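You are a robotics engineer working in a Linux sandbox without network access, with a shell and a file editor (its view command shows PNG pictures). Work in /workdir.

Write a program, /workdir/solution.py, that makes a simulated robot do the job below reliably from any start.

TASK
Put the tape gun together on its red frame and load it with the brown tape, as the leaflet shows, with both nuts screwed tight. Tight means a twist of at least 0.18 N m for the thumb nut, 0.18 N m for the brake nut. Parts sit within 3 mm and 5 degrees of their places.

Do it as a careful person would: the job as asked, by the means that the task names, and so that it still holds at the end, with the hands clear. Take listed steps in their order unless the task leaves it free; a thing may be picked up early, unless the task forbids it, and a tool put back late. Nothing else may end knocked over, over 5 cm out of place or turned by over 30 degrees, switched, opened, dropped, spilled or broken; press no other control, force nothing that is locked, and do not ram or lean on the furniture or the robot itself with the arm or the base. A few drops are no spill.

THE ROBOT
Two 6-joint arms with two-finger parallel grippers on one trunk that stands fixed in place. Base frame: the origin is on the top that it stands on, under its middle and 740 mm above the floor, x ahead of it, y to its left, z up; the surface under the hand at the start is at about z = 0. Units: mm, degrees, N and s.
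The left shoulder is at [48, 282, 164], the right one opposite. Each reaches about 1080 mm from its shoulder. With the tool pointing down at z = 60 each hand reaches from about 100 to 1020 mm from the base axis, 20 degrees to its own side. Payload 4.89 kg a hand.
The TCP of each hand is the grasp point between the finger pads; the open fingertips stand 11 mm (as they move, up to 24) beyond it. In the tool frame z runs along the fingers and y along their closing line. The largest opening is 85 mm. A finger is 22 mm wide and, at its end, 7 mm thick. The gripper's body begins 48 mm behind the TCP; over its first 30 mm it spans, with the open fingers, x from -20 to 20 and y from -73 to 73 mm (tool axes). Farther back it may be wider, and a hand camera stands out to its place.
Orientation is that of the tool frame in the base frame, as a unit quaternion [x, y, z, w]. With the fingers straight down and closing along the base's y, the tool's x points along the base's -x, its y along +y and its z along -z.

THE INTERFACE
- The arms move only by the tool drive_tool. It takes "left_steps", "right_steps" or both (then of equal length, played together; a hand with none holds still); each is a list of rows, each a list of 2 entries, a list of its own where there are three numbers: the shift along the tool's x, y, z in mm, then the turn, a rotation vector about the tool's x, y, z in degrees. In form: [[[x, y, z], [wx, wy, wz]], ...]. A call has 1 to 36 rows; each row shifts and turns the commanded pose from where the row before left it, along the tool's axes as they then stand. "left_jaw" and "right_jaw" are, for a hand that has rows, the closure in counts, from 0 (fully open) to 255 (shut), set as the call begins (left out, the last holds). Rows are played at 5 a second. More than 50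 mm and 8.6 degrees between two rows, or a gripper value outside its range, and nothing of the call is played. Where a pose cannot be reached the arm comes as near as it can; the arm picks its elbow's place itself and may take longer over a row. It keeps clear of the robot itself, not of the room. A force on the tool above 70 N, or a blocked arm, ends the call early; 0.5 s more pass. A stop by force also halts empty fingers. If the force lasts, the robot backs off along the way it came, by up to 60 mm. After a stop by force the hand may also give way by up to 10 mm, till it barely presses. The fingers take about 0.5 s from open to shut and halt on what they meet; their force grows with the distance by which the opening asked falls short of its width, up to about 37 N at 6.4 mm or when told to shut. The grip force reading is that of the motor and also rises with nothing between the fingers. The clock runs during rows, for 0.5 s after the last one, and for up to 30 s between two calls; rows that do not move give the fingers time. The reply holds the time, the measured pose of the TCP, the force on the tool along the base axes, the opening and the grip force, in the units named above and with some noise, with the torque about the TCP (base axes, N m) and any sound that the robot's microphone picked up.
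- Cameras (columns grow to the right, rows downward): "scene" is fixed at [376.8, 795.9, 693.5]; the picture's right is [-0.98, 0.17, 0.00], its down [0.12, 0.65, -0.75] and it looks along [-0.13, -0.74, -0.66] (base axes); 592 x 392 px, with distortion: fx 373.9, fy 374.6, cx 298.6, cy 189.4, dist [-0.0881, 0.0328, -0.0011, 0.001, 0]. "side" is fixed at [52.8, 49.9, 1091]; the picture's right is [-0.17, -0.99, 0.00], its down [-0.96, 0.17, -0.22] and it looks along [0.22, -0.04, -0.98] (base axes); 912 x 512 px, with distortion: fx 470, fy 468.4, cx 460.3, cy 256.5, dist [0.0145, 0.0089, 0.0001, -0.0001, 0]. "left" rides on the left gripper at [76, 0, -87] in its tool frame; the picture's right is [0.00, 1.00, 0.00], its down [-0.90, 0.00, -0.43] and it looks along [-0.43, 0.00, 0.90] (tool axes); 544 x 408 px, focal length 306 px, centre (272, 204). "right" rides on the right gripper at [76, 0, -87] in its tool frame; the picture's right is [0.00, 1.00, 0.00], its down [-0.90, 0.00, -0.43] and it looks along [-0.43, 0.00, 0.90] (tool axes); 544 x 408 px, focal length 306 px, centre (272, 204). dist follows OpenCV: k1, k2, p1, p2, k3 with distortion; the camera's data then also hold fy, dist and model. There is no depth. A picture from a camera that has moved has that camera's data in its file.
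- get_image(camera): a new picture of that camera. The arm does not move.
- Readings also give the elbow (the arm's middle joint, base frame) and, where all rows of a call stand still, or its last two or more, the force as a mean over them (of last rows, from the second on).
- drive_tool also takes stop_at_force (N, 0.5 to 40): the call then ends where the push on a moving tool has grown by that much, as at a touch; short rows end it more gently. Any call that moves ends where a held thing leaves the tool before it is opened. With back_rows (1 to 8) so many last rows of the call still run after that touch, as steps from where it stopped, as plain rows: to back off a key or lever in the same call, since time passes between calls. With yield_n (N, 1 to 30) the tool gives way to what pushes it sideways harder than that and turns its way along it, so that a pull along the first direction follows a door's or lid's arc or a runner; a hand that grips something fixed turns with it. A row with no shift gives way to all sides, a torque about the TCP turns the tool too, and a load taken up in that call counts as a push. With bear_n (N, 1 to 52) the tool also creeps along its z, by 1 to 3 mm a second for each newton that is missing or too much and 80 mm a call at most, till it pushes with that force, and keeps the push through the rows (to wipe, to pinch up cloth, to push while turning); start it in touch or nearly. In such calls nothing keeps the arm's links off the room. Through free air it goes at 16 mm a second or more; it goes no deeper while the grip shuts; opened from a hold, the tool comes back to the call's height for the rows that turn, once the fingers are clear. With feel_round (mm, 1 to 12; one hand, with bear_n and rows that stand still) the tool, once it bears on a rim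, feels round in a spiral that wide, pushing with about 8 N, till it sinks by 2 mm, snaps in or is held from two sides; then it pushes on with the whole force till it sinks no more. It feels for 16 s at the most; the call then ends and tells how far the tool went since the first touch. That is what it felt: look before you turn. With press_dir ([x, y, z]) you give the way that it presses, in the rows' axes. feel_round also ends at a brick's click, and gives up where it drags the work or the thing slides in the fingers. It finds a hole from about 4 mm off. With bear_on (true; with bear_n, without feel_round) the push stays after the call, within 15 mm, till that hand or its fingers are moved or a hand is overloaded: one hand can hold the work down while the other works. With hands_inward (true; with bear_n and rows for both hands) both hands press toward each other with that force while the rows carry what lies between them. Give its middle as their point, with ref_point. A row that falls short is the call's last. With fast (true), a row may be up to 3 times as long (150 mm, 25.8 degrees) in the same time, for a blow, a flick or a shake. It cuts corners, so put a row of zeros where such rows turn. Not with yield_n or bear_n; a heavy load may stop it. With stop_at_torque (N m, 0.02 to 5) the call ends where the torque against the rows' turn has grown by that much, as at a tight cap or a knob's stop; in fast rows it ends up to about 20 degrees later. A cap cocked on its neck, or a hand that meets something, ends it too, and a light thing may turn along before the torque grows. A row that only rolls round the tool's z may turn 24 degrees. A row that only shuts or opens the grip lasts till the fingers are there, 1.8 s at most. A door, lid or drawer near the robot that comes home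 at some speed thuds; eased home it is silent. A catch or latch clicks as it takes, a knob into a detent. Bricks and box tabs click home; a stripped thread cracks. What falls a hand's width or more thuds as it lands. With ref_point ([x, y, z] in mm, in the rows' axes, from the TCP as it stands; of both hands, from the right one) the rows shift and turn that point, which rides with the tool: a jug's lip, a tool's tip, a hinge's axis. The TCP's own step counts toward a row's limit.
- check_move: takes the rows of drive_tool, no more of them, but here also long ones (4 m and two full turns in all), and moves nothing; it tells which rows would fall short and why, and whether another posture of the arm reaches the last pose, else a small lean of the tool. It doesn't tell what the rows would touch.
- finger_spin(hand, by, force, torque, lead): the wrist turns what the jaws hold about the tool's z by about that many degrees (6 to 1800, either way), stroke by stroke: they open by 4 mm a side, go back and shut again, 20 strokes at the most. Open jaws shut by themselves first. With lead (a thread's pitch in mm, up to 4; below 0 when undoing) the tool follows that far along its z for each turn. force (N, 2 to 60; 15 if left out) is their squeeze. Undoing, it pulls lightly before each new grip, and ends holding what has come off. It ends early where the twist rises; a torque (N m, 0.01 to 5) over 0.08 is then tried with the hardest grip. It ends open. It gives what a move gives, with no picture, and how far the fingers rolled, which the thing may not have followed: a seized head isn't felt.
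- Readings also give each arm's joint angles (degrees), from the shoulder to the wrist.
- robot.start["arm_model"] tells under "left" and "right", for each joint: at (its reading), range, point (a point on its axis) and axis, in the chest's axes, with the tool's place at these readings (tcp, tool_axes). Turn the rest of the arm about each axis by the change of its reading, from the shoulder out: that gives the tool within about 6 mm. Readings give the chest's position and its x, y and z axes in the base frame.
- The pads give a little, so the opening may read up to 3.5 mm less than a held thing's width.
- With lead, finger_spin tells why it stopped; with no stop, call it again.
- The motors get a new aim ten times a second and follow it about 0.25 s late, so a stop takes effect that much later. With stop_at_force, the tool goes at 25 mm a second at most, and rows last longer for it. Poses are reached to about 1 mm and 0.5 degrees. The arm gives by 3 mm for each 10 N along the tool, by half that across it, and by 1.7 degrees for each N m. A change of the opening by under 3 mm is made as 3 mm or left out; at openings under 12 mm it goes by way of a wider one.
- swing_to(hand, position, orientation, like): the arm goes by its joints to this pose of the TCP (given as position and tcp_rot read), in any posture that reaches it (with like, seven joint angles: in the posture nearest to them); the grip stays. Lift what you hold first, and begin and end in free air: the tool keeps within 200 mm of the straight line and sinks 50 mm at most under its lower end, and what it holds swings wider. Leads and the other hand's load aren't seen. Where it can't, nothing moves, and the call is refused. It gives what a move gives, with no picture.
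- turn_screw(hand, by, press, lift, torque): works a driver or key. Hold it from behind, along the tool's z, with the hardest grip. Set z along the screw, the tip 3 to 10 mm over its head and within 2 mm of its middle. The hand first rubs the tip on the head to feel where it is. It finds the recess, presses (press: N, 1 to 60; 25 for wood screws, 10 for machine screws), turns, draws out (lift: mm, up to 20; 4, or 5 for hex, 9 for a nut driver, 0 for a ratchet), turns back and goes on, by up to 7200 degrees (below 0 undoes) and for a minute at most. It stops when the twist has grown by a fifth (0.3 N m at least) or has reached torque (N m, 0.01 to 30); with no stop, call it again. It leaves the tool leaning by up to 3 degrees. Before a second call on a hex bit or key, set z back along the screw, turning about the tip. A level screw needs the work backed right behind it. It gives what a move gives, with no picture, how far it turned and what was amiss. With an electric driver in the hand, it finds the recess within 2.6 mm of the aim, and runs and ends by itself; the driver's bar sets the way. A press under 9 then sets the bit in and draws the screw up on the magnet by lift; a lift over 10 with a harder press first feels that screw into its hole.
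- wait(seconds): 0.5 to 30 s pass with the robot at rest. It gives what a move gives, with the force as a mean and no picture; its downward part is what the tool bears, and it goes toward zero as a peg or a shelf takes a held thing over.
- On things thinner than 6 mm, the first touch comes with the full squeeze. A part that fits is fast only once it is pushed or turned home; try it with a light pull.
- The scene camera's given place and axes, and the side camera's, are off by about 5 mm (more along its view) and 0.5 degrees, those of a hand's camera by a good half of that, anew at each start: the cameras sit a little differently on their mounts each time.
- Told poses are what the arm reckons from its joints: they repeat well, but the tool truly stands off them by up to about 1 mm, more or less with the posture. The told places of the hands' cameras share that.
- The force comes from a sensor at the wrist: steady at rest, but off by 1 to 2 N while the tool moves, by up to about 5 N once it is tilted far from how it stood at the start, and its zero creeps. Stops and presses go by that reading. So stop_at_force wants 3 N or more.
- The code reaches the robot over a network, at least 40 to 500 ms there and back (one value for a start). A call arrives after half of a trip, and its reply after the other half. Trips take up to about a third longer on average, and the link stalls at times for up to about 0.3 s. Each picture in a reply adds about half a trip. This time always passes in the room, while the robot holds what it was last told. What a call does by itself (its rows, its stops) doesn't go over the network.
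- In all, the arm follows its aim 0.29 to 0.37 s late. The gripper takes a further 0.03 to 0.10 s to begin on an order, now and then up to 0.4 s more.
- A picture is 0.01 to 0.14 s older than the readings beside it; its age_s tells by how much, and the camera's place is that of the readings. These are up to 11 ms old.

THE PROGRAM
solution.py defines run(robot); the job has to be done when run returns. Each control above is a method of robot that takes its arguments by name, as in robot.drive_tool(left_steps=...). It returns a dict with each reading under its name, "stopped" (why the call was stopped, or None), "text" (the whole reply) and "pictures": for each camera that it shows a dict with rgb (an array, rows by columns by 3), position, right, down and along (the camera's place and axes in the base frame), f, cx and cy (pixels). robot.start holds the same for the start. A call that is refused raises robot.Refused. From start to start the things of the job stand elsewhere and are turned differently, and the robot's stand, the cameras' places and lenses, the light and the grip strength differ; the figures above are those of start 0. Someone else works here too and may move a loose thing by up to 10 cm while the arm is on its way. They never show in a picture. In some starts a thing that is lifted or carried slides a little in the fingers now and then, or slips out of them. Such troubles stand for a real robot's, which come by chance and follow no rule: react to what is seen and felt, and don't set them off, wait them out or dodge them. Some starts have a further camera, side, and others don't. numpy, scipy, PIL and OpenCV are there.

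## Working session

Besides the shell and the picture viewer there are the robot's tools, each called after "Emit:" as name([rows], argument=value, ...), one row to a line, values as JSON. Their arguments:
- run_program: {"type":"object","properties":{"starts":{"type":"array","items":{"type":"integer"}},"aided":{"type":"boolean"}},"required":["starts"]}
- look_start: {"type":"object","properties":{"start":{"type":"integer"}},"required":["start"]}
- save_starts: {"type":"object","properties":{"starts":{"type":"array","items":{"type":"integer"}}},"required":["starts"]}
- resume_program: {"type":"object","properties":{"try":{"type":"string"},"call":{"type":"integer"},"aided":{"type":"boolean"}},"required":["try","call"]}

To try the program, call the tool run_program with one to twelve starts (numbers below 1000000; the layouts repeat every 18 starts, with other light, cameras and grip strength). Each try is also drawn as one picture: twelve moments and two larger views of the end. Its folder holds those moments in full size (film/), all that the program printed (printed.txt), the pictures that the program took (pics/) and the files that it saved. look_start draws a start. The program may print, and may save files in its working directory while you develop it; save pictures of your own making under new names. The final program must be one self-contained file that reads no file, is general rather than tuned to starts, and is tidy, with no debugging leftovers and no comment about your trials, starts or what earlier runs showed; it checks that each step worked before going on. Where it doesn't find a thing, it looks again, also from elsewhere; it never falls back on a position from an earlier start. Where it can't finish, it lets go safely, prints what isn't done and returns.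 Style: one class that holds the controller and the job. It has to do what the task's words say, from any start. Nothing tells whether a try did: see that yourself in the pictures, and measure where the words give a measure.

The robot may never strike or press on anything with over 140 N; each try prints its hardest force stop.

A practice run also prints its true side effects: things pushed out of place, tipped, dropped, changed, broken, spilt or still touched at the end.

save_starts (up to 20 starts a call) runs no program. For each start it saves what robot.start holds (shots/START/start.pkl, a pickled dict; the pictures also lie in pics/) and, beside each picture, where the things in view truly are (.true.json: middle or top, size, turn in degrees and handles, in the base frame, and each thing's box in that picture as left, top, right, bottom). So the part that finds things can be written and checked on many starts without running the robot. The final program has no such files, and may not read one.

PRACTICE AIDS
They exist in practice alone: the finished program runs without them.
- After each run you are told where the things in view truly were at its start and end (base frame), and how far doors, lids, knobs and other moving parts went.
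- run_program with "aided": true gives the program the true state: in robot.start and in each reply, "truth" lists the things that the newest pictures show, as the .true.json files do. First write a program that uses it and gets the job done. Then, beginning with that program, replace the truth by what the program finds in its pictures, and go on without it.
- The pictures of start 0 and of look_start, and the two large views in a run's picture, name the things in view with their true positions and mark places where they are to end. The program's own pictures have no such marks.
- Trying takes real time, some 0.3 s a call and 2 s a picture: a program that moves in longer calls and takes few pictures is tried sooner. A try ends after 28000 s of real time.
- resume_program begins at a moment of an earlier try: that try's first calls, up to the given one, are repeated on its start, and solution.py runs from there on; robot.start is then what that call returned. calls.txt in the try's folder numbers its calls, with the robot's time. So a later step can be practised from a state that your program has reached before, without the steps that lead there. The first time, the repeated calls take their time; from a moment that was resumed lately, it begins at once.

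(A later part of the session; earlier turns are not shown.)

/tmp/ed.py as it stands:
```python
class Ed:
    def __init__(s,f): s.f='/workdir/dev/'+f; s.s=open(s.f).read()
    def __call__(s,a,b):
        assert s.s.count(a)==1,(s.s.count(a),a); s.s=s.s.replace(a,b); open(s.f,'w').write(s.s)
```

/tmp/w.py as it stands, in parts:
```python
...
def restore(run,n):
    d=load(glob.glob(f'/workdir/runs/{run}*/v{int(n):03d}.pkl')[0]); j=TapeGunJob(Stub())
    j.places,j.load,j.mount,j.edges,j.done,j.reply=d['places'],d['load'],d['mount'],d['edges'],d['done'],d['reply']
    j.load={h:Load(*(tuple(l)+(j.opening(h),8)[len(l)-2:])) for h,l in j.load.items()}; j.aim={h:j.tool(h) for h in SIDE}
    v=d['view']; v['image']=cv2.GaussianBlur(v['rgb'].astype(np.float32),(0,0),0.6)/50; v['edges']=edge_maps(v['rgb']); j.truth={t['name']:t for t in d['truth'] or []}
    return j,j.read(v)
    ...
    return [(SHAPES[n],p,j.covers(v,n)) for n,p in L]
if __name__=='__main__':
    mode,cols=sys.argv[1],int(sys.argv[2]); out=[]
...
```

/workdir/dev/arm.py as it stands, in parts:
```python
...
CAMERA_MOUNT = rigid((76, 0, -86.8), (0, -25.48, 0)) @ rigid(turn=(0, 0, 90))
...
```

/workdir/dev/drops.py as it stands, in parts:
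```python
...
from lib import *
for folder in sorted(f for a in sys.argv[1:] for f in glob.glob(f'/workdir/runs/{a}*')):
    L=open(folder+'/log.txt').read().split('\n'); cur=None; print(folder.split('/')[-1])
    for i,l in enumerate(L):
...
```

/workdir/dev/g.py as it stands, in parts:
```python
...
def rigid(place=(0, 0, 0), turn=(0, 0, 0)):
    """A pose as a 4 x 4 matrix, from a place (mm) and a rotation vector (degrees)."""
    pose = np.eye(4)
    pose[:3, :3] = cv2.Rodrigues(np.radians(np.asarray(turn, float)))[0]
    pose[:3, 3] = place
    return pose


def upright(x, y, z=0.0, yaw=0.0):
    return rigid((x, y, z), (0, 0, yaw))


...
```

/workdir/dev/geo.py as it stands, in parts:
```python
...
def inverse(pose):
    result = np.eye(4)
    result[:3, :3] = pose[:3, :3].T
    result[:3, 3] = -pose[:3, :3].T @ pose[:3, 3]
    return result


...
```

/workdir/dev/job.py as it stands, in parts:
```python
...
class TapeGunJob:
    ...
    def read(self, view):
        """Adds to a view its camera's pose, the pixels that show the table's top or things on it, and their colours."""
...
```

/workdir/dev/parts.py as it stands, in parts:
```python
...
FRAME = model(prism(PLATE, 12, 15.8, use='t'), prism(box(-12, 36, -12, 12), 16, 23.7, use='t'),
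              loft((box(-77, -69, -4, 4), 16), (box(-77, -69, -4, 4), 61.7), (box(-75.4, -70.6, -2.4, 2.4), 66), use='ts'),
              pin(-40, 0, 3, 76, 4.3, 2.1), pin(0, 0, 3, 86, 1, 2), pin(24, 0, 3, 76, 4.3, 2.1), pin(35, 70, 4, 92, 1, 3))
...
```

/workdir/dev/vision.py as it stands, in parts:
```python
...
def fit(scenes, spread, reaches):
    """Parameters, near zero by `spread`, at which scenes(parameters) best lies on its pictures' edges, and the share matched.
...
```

```bash
cd /workdir; cat > /tmp/cal.py <<'E'
import sys,re,time; sys.path.insert(0,'/tmp')
from w import *
np.set_printoptions(precision=1,suppress=True,linewidth=200)
def cals(prefixes):
    for folder in sorted(f for a in prefixes for f in glob.glob(f'/workdir/runs/{a}*')):
        run=folder.split('/')[-1]; T=open(folder+'/log.txt').read()
        if 'mount left' not in T: continue
        T=T[:T.index('mount left')]
        for h in ('right','left'):
            ns=[int(a) for a in re.findall(rf'look v(\d+) {h}',T)]
            J=[restore(run,n) for n in ns]; yield run,h,J[-1][0].places['frame'],[v for _,v in J]
def fitfrom(views,frame,m0,reaches=(10,8,6,4,3,2,1.5,1.5)):
    def scenes(values):
        mount, place = CAMERA_MOUNT @ rigid(values[:3]+m0, values[3:6]), frame @ upright(*values[6:10])
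        return [(view, FRAME, inverse(rigid(sway) @ view['tool'] @ mount) @ place, [(view['fingers'], inverse(mount))]) for view, sway in zip(views, values[10:].reshape(-1, 3))]
    spread = [3, 3, 4, 0.4, 0.4, 0.4, 5, 5, 0.1, 2] + [0.3] * 3 * len(views)
    v,m=fit(scenes,spread,reaches); return v[:3]+m0,v[3:6]*10,m
if __name__=='__main__':
  for run,h,frame,views in cals(sys.argv[1:]):
    R=[fitfrom(views,frame,np.array([0,0,z])) for z in (0,-7,7)]
    print(run,h,' | '.join(f'{a} {m:.2f}' for a,b,m in R),'<<<' if max(r[2] for r in R)>R[0][2]+.03 else '',flush=True)
E
(python3 /tmp/cal.py 015 017 > /tmp/c1.out &  python3 /tmp/cal.py 013 019 >/tmp/c2.out; wait); cat /tmp/c1.out /tmp/c2.out
```

```text
015_start0 right [ 0.9  1.2 -3.5] 0.77 | [ 0.4 -0.1 -4. ] 0.81 | [ 0.1  2.8 -2.6] 0.72 <<<
015_start0 left [-1.4  1.   3.4] 0.81 | [-2.2  1.3  3.4] 0.86 | [-1.4  1.   3.4] 0.81 <<<
015_start42 right [0.3 2.2 2.7] 0.86 | [0.3 2.2 2.7] 0.86 | [0.3 2.2 2.7] 0.86 
015_start42 left [-0.3  2.7 -6.4] 0.83 | [-0.3  2.7 -6.4] 0.83 | [-0.3  2.7 -6.4] 0.83 
015_start43 right [2.5 0.4 0.3] 0.76 | [ 1.7 -0.3 -0.3] 0.70 | [1.9 0.4 0.5] 0.76 
015_start43 left [ 0.1 -3.1 -0.8] 0.82 | [ 0.1 -3.1 -0.8] 0.82 | [ 0.1 -3.1 -0.8] 0.82 
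015_start44 right [ 2.5  2.1 -1.2] 0.86 | [ 2.5  2.1 -1.2] 0.86 | [ 1.9  2.2 -1.1] 0.81 
015_start44 left [ 3.2 -0.7 -1.6] 0.83 | [ 3.2 -0.7 -1.7] 0.82 | [ 3.2 -0.7 -1.6] 0.83 
017_start43 right [ 2.3 -0.3  0.1] 0.77 | [ 2.6 -0.7 -0. ] 0.77 | [1.8 0.4 0.9] 0.73 
017_start43 left [ 0.2 -3.2 -0.9] 0.82 | [ 0.2 -3.2 -0.9] 0.82 | [ 0.2 -3.2 -0.8] 0.82 
017_start44 right [ 0.7  2.7 -1.1] 0.75 | [ 1.   1.8 -1.3] 0.74 | [ 1.1  3.3 -0.7] 0.74 
017_start44 left [ 3.2 -0.6 -1.6] 0.82 | [ 3.2 -0.6 -1.6] 0.82 | [ 3.2 -0.6 -1.6] 0.82 
017_start47 right [ 1.  -1.3 -3.8] 0.84 | [ 1.  -1.2 -3.8] 0.84 | [ 1.  -1.3 -3.8] 0.84 
017_start47 left [1.2 0.8 1.9] 0.85 | [1.2 0.8 1.9] 0.86 | [1.2 0.8 1.9] 0.86 
017_start48 right [ 3.  -1.8 -2.6] 0.80 | [ 2.1 -1.6 -2.3] 0.76 | [ 3.3 -2.1 -2.6] 0.85 <<<
017_start48 left [2.6 0.1 2.6] 0.85 | [2.6 0.1 2.6] 0.85 | [2.6 0.  2.6] 0.85 
017_start49 right [ 0.2 -2.6 -1.1] 0.79 | [ 0.2 -2.6 -1.1] 0.79 | [ 0.1 -2.  -0.7] 0.74 
017_start49 left [-0.7  0.4  1.7] 0.85 | [-0.7  0.4  1.7] 0.85 | [-0.7  0.4  1.7] 0.85 
017_start50 right [-0.   1.   0.1] 0.78 | [-0.7  0.6 -0.1] 0.83 | [-0.7  0.8  0. ] 0.81 <<<
017_start50 left [ 1.   0.7 -4.4] 0.74 | [ 1.   0.6 -4.4] 0.74 | [ 1.   0.6 -4.4] 0.74 
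017_start51 right [ 2.6  1.2 -2.2] 0.84 | [ 2.6  1.2 -2.3] 0.84 | [ 2.6  1.2 -2.2] 0.84 
017_start51 left [-0.2 -1.9  1.1] 0.83 | [-0.2 -1.9  1.1] 0.83 | [-0.2 -1.9  1.1] 0.83 
017_start52 right [-0.8 -2.6 -1.2] 0.74 | [-0.5 -4.3 -1.6] 0.80 | [-1.9 -0.2 -0.7] 0.68 <<<
017_start52 left [-0.6 -1.9  3.3] 0.80 | [-0.6 -1.9  3.3] 0.79 | [-0.6 -1.9  3.3] 0.79 
013_start39 right [ 2.7 -1.  -0.5] 0.80 | [ 2.7 -1.  -0.5] 0.80 | [ 2.7 -1.  -0.5] 0.80 
013_start39 left [-1.1  1.2 -0.7] 0.81 | [-1.1  1.2 -0.8] 0.81 | [-1.1  1.2 -0.7] 0.81 
013_start40 right [ 1.5 -0.3  3.4] 0.86 | [ 1.5 -0.3  3.3] 0.86 | [ 1.5 -0.3  3.4] 0.86 
013_start40 left [-0.9 -0.9 -2.7] 0.79 | [-0.9 -0.9 -2.7] 0.79 | [-0.9 -0.9 -2.7] 0.79 
013_start41 right [-0.1  0.8 -6.1] 0.87 | [-0.1  0.8 -6.1] 0.87 | [-0.1  0.8 -6. ] 0.87 
013_start41 left [-1.3 -0.3  2.2] 0.83 | [-1.3 -0.2  2.2] 0.83 | [-1.3 -0.3  2.2] 0.83 
013_start42 right [0.2 2.1 2.7] 0.87 | [0.2 2.1 2.7] 0.87 | [0.2 2.1 2.7] 0.86 
013_start42 left [-0.2  2.9 -6.3] 0.83 | [-0.   3.  -6.5] 0.83 | [-0.2  2.9 -6.3] 0.83 
013_start43 right [ 2.5 -0.4  0.2] 0.76 | [3.3 0.1 0.3] 0.82 | [2.  0.5 0.5] 0.77 <<<
013_start43 left [ 0.1 -3.3 -0.9] 0.82 | [ 0.1 -3.3 -0.9] 0.82 | [ 0.1 -3.3 -0.9] 0.82 
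013_start44 right [ 2.2  1.9 -1.2] 0.80 | [ 2.2  1.8 -1.2] 0.81 | [ 1.6  1.7 -1.2] 0.76 
013_start44 left [ 3.2 -0.5 -1.7] 0.82 | [ 3.2 -0.5 -1.7] 0.82 | [ 3.2 -0.5 -1.7] 0.82 
013_start45 right [ 1.8 -3.6  2.8] 0.81 | [ 1.8 -3.6  2.8] 0.81 | [ 1.8 -3.6  2.8] 0.81 
013_start45 left [ 0.6 -2.8 -6.7] 0.82 | [ 0.6 -2.9 -6.7] 0.82 | [ 0.3 -2.2 -6.3] 0.76 
013_start46 right [ 0.8 -1.8 -1.1] 0.87 | [ 0.8 -1.8 -1.1] 0.87 | [ 0.8 -1.8 -1.1] 0.87 
013_start46 left [1.3 2.8 2.6] 0.83 | [1.3 2.9 2.6] 0.83 | [1.3 2.8 2.6] 0.83 
019_start53 right [-0.1  1.9 -3.6] 0.85 | [-0.1  2.  -3.6] 0.85 | [-0.1  1.9 -3.6] 0.85 
019_start53 left [ 2.8 -4.8 -1.6] 0.83 | [ 2.8 -4.8 -1.6] 0.83 | [ 2.8 -4.8 -1.6] 0.83 
019_start54 right [-1.7  0.4 -3.3] 0.88 | [-1.7  0.4 -3.3] 0.88 | [-1.7  0.4 -3.2] 0.88 
019_start54 left [-1.8 -2.2 -4.1] 0.84 | [-1.8 -2.2 -4.1] 0.84 | [-1.6 -0.2 -3. ] 0.73 
019_start55 right [ 1.1 -1.8 -1.3] 0.80 | [ 1.1 -2.1 -1.6] 0.81 | [ 0.1 -0.3 -0.9] 0.73 
019_start55 left [-0.4 -0.3 -0.9] 0.76 | [-0.4 -0.3 -0.9] 0.75 | [-0.4 -0.3 -0.8] 0.76 
019_start56 right [ 0.2  0.5 -0. ] 0.79 | [ 0.2  0.5 -0.1] 0.79 | [ 0.2  0.5 -0. ] 0.79 
019_start56 left [-4.1 -3.2 -1.1] 0.83 | [-4.1 -3.2 -1.1] 0.83 | [-4.1 -3.2 -1.1] 0.83 
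019_start57 right [-1.6 -1.2  6.9] 0.85 | [-1.5 -1.2  6.9] 0.85 | [-1.6 -1.2  6.9] 0.85 
019_start57 left [ 1.7 -0.6 -0.8] 0.84 | [ 1.7 -0.6 -0.8] 0.84 | [ 1.8 -0.6 -0.8] 0.84 
019_start58 right [ 2.4 -1.7  0.7] 0.84 | [ 2.4 -1.7  0.7] 0.84 | [ 1.5 -0.5  1.4] 0.73 
019_start58 left [-0.7 -0.1 -5.1] 0.76 | [-0.7 -0.2 -5.1] 0.76 | [-0.8 -0.1 -5. ] 0.76 
```

```bash
cd /workdir; python3 - <<'E'
import sys; sys.path.insert(0,'/tmp')
from ed import Ed
v=Ed('vision.py')
v('def fit(scenes, spread, reaches):','def fit(scenes, spread, reaches, start=0.0):')
v('values, matched = np.zeros(len(spread)), 0.0','values, matched = np.zeros(len(spread)) + start, 0.0')
E
cat > /tmp/cal2.py <<'E'
import sys; sys.path.insert(0,'/tmp')
from cal import *
def mk(views,frame):
    def scenes(values):
        mount, place = CAMERA_MOUNT @ rigid(values[:3], values[3:6]), frame @ upright(*values[6:10])
        return [(view, FRAME, inverse(rigid(sway) @ view['tool'] @ mount) @ place, [(view['fingers'], inverse(mount))]) for view, sway in zip(views, values[10:].reshape(-1, 3))]
    return scenes
for run,h,frame,views in cals(sys.argv[1:]):
    if h=='left' and run!='015_start0': continue
    sc=mk(views,frame); sp=lambda s:[3, 3, 4, 0.4, 0.4, 0.4, 5, 5, 0.1, 2] + [s] * 3 * len(views); o=f'{run} {h}'
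    v=0; R=(10,8,6,4,3,2,1.5,1.5)
    for k in range(3):
        v,m=fit(sc,sp(.3),R,v); o+=f' | {v[:3]} {m:.2f}'
    o+=' || stiff'
    v,m=fit(sc,sp(.01),(10,8,6,6,4,4,3,3)); v,m=fit(sc,sp(.3),(4,3,2,2,1.5,1.5),v); o+=f' {v[:3]} {m:.2f} frame moved {v[6:8]} sway {np.abs(v[10:]).max():.1f}'
    print(o,flush=True)
E
(python3 /tmp/cal2.py 015_start0 015_start43 017_start44 017_start48 017_start50 > /tmp/c1.out &  python3 /tmp/cal2.py 017_start52 018_start52 013_start43 013_start44 019_start55 >/tmp/c2.out; wait); cat /tmp/c1.out /tmp/c2.out
```

```text
015_start0 right | [ 0.9  1.2 -3.5] 0.77 | [-0.2 -0.2 -3.9] 0.86 | [-0.2 -0.2 -3.9] 0.86 || stiff [-0.2 -0.2 -3.9] 0.86 frame moved [5.2 1.1] sway 0.3
015_start0 left | [-1.4  1.   3.4] 0.81 | [-2.2  1.3  3.4] 0.86 | [-2.2  1.3  3.4] 0.86 || stiff [-2.2  1.3  3.4] 0.86 frame moved [1.4 0.2] sway 0.3
015_start43 right | [2.5 0.4 0.3] 0.76 | [3.5 0.5 0.4] 0.88 | [3.5 0.5 0.4] 0.88 || stiff [3.5 0.5 0.4] 0.88 frame moved [-4.6 -0.1] sway 0.2
017_start44 right | [ 0.7  2.7 -1.1] 0.75 | [ 1.3  2.2 -1.3] 0.79 | [ 2.4  2.2 -1.2] 0.86 || stiff [ 2.4  2.2 -1.2] 0.86 frame moved [-3.6  1.4] sway 0.8
017_start48 right | [ 3.  -1.8 -2.6] 0.80 | [ 3.3 -2.1 -2.6] 0.85 | [ 3.3 -2.1 -2.6] 0.85 || stiff [ 3.3 -2.1 -2.6] 0.85 frame moved [-2.3  0.1] sway 0.4
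017_start50 right | [-0.   1.   0.1] 0.78 | [-0.7  0.6 -0.1] 0.83 | [-0.7  0.6 -0.1] 0.83 || stiff [-0.7  0.6 -0.1] 0.83 frame moved [3.1 2.5] sway 0.6
013_start43 right | [ 2.5 -0.4  0.2] 0.76 | [3.5 0.4 0.4] 0.88 | [3.5 0.4 0.4] 0.88 || stiff [3.5 0.4 0.4] 0.88 frame moved [-4.8 -0.1] sway 0.2
013_start44 right | [ 2.2  1.9 -1.2] 0.80 | [ 2.3  2.2 -1.1] 0.85 | [ 2.3  2.2 -1.1] 0.85 || stiff [ 2.3  2.1 -1.1] 0.85 frame moved [-3.6  1.2] sway 0.7
017_start52 right | [-0.8 -2.6 -1.2] 0.74 | [-0.6 -4.7 -1.7] 0.86 | [-0.6 -4.7 -1.7] 0.85 || stiff [-0.1 -3.9 -1.6] 0.76 frame moved [ 1.5 -3.8] sway 1.3
018_start52 right | [-0.7 -2.5 -1.2] 0.74 | [-0.5 -4.9 -1.7] 0.85 | [-0.5 -4.9 -1.7] 0.85 || stiff [-0.5 -4.9 -1.7] 0.85 frame moved [ 1.8 -4.8] sway 0.4
019_start55 right | [ 1.1 -1.8 -1.3] 0.80 | [ 1.7 -2.2 -1.5] 0.86 | [ 1.7 -2.2 -1.5] 0.86 || stiff [ 1.7 -2.2 -1.5] 0.86 frame moved [-2.8 -3. ] sway 0.4
```

```bash
cd /workdir; python3 - <<'E'
import sys; sys.path.insert(0,'/tmp')
from ed import Ed
e=Ed('job.py')
e('''        spread = [3, 3, 4, 0.4, 0.4, 0.4, 5, 5, 0.1, 2] + [0.3] * 3 * len(views)
        values, matched = fit(scenes, spread, (10, 8, 6, 4, 3, 2, 1.5, 1.5))
''','''        values = 0.0
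        for sway in (0.01, 0.01, 0.3, 0.3):
            spread = [3, 3, 4, 0.4, 0.4, 0.4, 5, 5, 0.1, 2] + [sway] * 3 * len(views)
            values, matched = fit(scenes, spread, (10, 8, 6, 4, 3, 2, 1.5, 1.5), values)
''')
E
cat > /tmp/cal3.py <<'E'
import sys; sys.path.insert(0,'/tmp')
from cal import *
from cal2 import mk
E
sed -i 's/^for run,h,frame,views in cals(sys.argv\[1:\]):/for run,h,frame,views in cals(sys.argv[1:] if __name__=="__main__" else []):/' /tmp/cal2.py
cat >> /tmp/cal3.py <<'E'
for run,h,frame,views in cals(sys.argv[1:]):
    sc=mk(views,frame); v=0; o=[]; t=time.time()
    for s in (.01,.01,.3,.3):
        v,m=fit(sc,[3, 3, 4, 0.4, 0.4, 0.4, 5, 5, 0.1, 2] + [s] * 3 * len(views),(10,8,6,4,3,2,1.5,1.5),v); o.append((v[:3].copy(),m))
    print(run[-7:],h[0],f'{o[-1][1]:.2f}',' '.join(f'{norm(a-o[-1][0]):.1f}' for a,m in o[:-1]),f'{time.time()-t:.0f}s',end=' ; ',flush=True)
E
(python3 /tmp/cal3.py 015 017 > /tmp/c1.out &  python3 /tmp/cal3.py 013 019 >/tmp/c2.out; wait); cat /tmp/c1.out /tmp/c2.out
```

```text
_start0 r 0.86 0.2 0.2 0.0 18s ; _start0 l 0.86 0.1 0.1 0.0 9s ; start42 r 0.86 0.1 0.1 0.0 14s ; start42 l 0.83 0.2 0.2 0.0 24s ; start43 r 0.88 0.0 0.0 0.0 8s ; start43 l 0.82 0.1 0.1 0.0 7s ; start44 r 0.86 0.8 0.8 0.0 22s ; start44 l 0.82 0.2 0.2 0.0 14s ; start43 r 0.89 0.2 0.2 0.0 23s ; start43 l 0.82 0.3 0.3 0.0 25s ; start44 r 0.85 0.8 0.8 0.0 8s ; start44 l 0.82 0.2 0.2 0.0 7s ; start47 r 0.84 0.3 0.3 0.0 27s ; start47 l 0.86 0.3 0.3 0.0 16s ; start48 r 0.85 0.5 0.5 0.0 30s ; start48 l 0.85 0.4 0.4 0.0 18s ; start49 r 0.79 0.1 0.1 0.0 16s ; start49 l 0.85 0.3 0.3 0.0 22s ; start50 r 0.83 0.6 0.6 0.0 18s ; start50 l 0.74 0.0 0.0 0.0 22s ; start51 r 0.84 0.3 0.3 0.0 10s ; start51 l 0.83 0.3 0.3 0.0 11s ; start52 r 0.85 5.8 0.5 0.0 25s ; start52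 l 0.79 0.6 0.6 0.0 9s ; start39 r 0.80 0.2 0.2 0.0 18s ; start39 l 0.81 0.3 0.3 0.0 9s ; start40 r 0.86 0.4 0.4 0.0 12s ; start40 l 0.79 0.2 0.2 0.0 25s ; start41 r 0.87 0.7 0.7 0.0 8s ; start41 l 0.83 0.1 0.1 0.0 7s ; start42 r 0.87 0.1 0.1 0.0 24s ; start42 l 0.83 0.2 0.2 0.2 13s ; start43 r 0.88 0.1 0.1 0.0 24s ; start43 l 0.82 0.3 0.3 0.0 26s ; start44 r 0.86 0.9 0.9 0.0 7s ; start44 l 0.82 0.1 0.1 0.0 7s ; start45 r 0.81 0.4 0.4 0.0 25s ; start45 l 0.82 0.2 0.2 0.0 18s ; start46 r 0.87 0.3 0.3 0.0 30s ; start46 l 0.83 0.2 0.2 0.0 18s ; start53 r 0.85 0.1 0.1 0.0 15s ; start53 l 0.83 0.1 0.1 0.0 21s ; start54 r 0.88 0.5 0.5 0.0 18s ; start54 l 0.84 0.4 0.4 0.0 23s ; start55 r 0.86 0.3 0.3 0.0 11s ; start55 l 0.75 0.2 0.2 0.0 12s ; start56 r 0.79 0.2 0.2 0.0 24s ; start56 l 0.83 0.2 0.2 0.0 9s ; start57 r 0.85 0.3 0.3 0.0 3s ; start57 l 0.84 0.2 0.2 0.0 3s ; start58 r 0.84 0.3 0.3 0.0 3s ; start58 l 0.76 0.1 0.1 0.0 3s ; 
```

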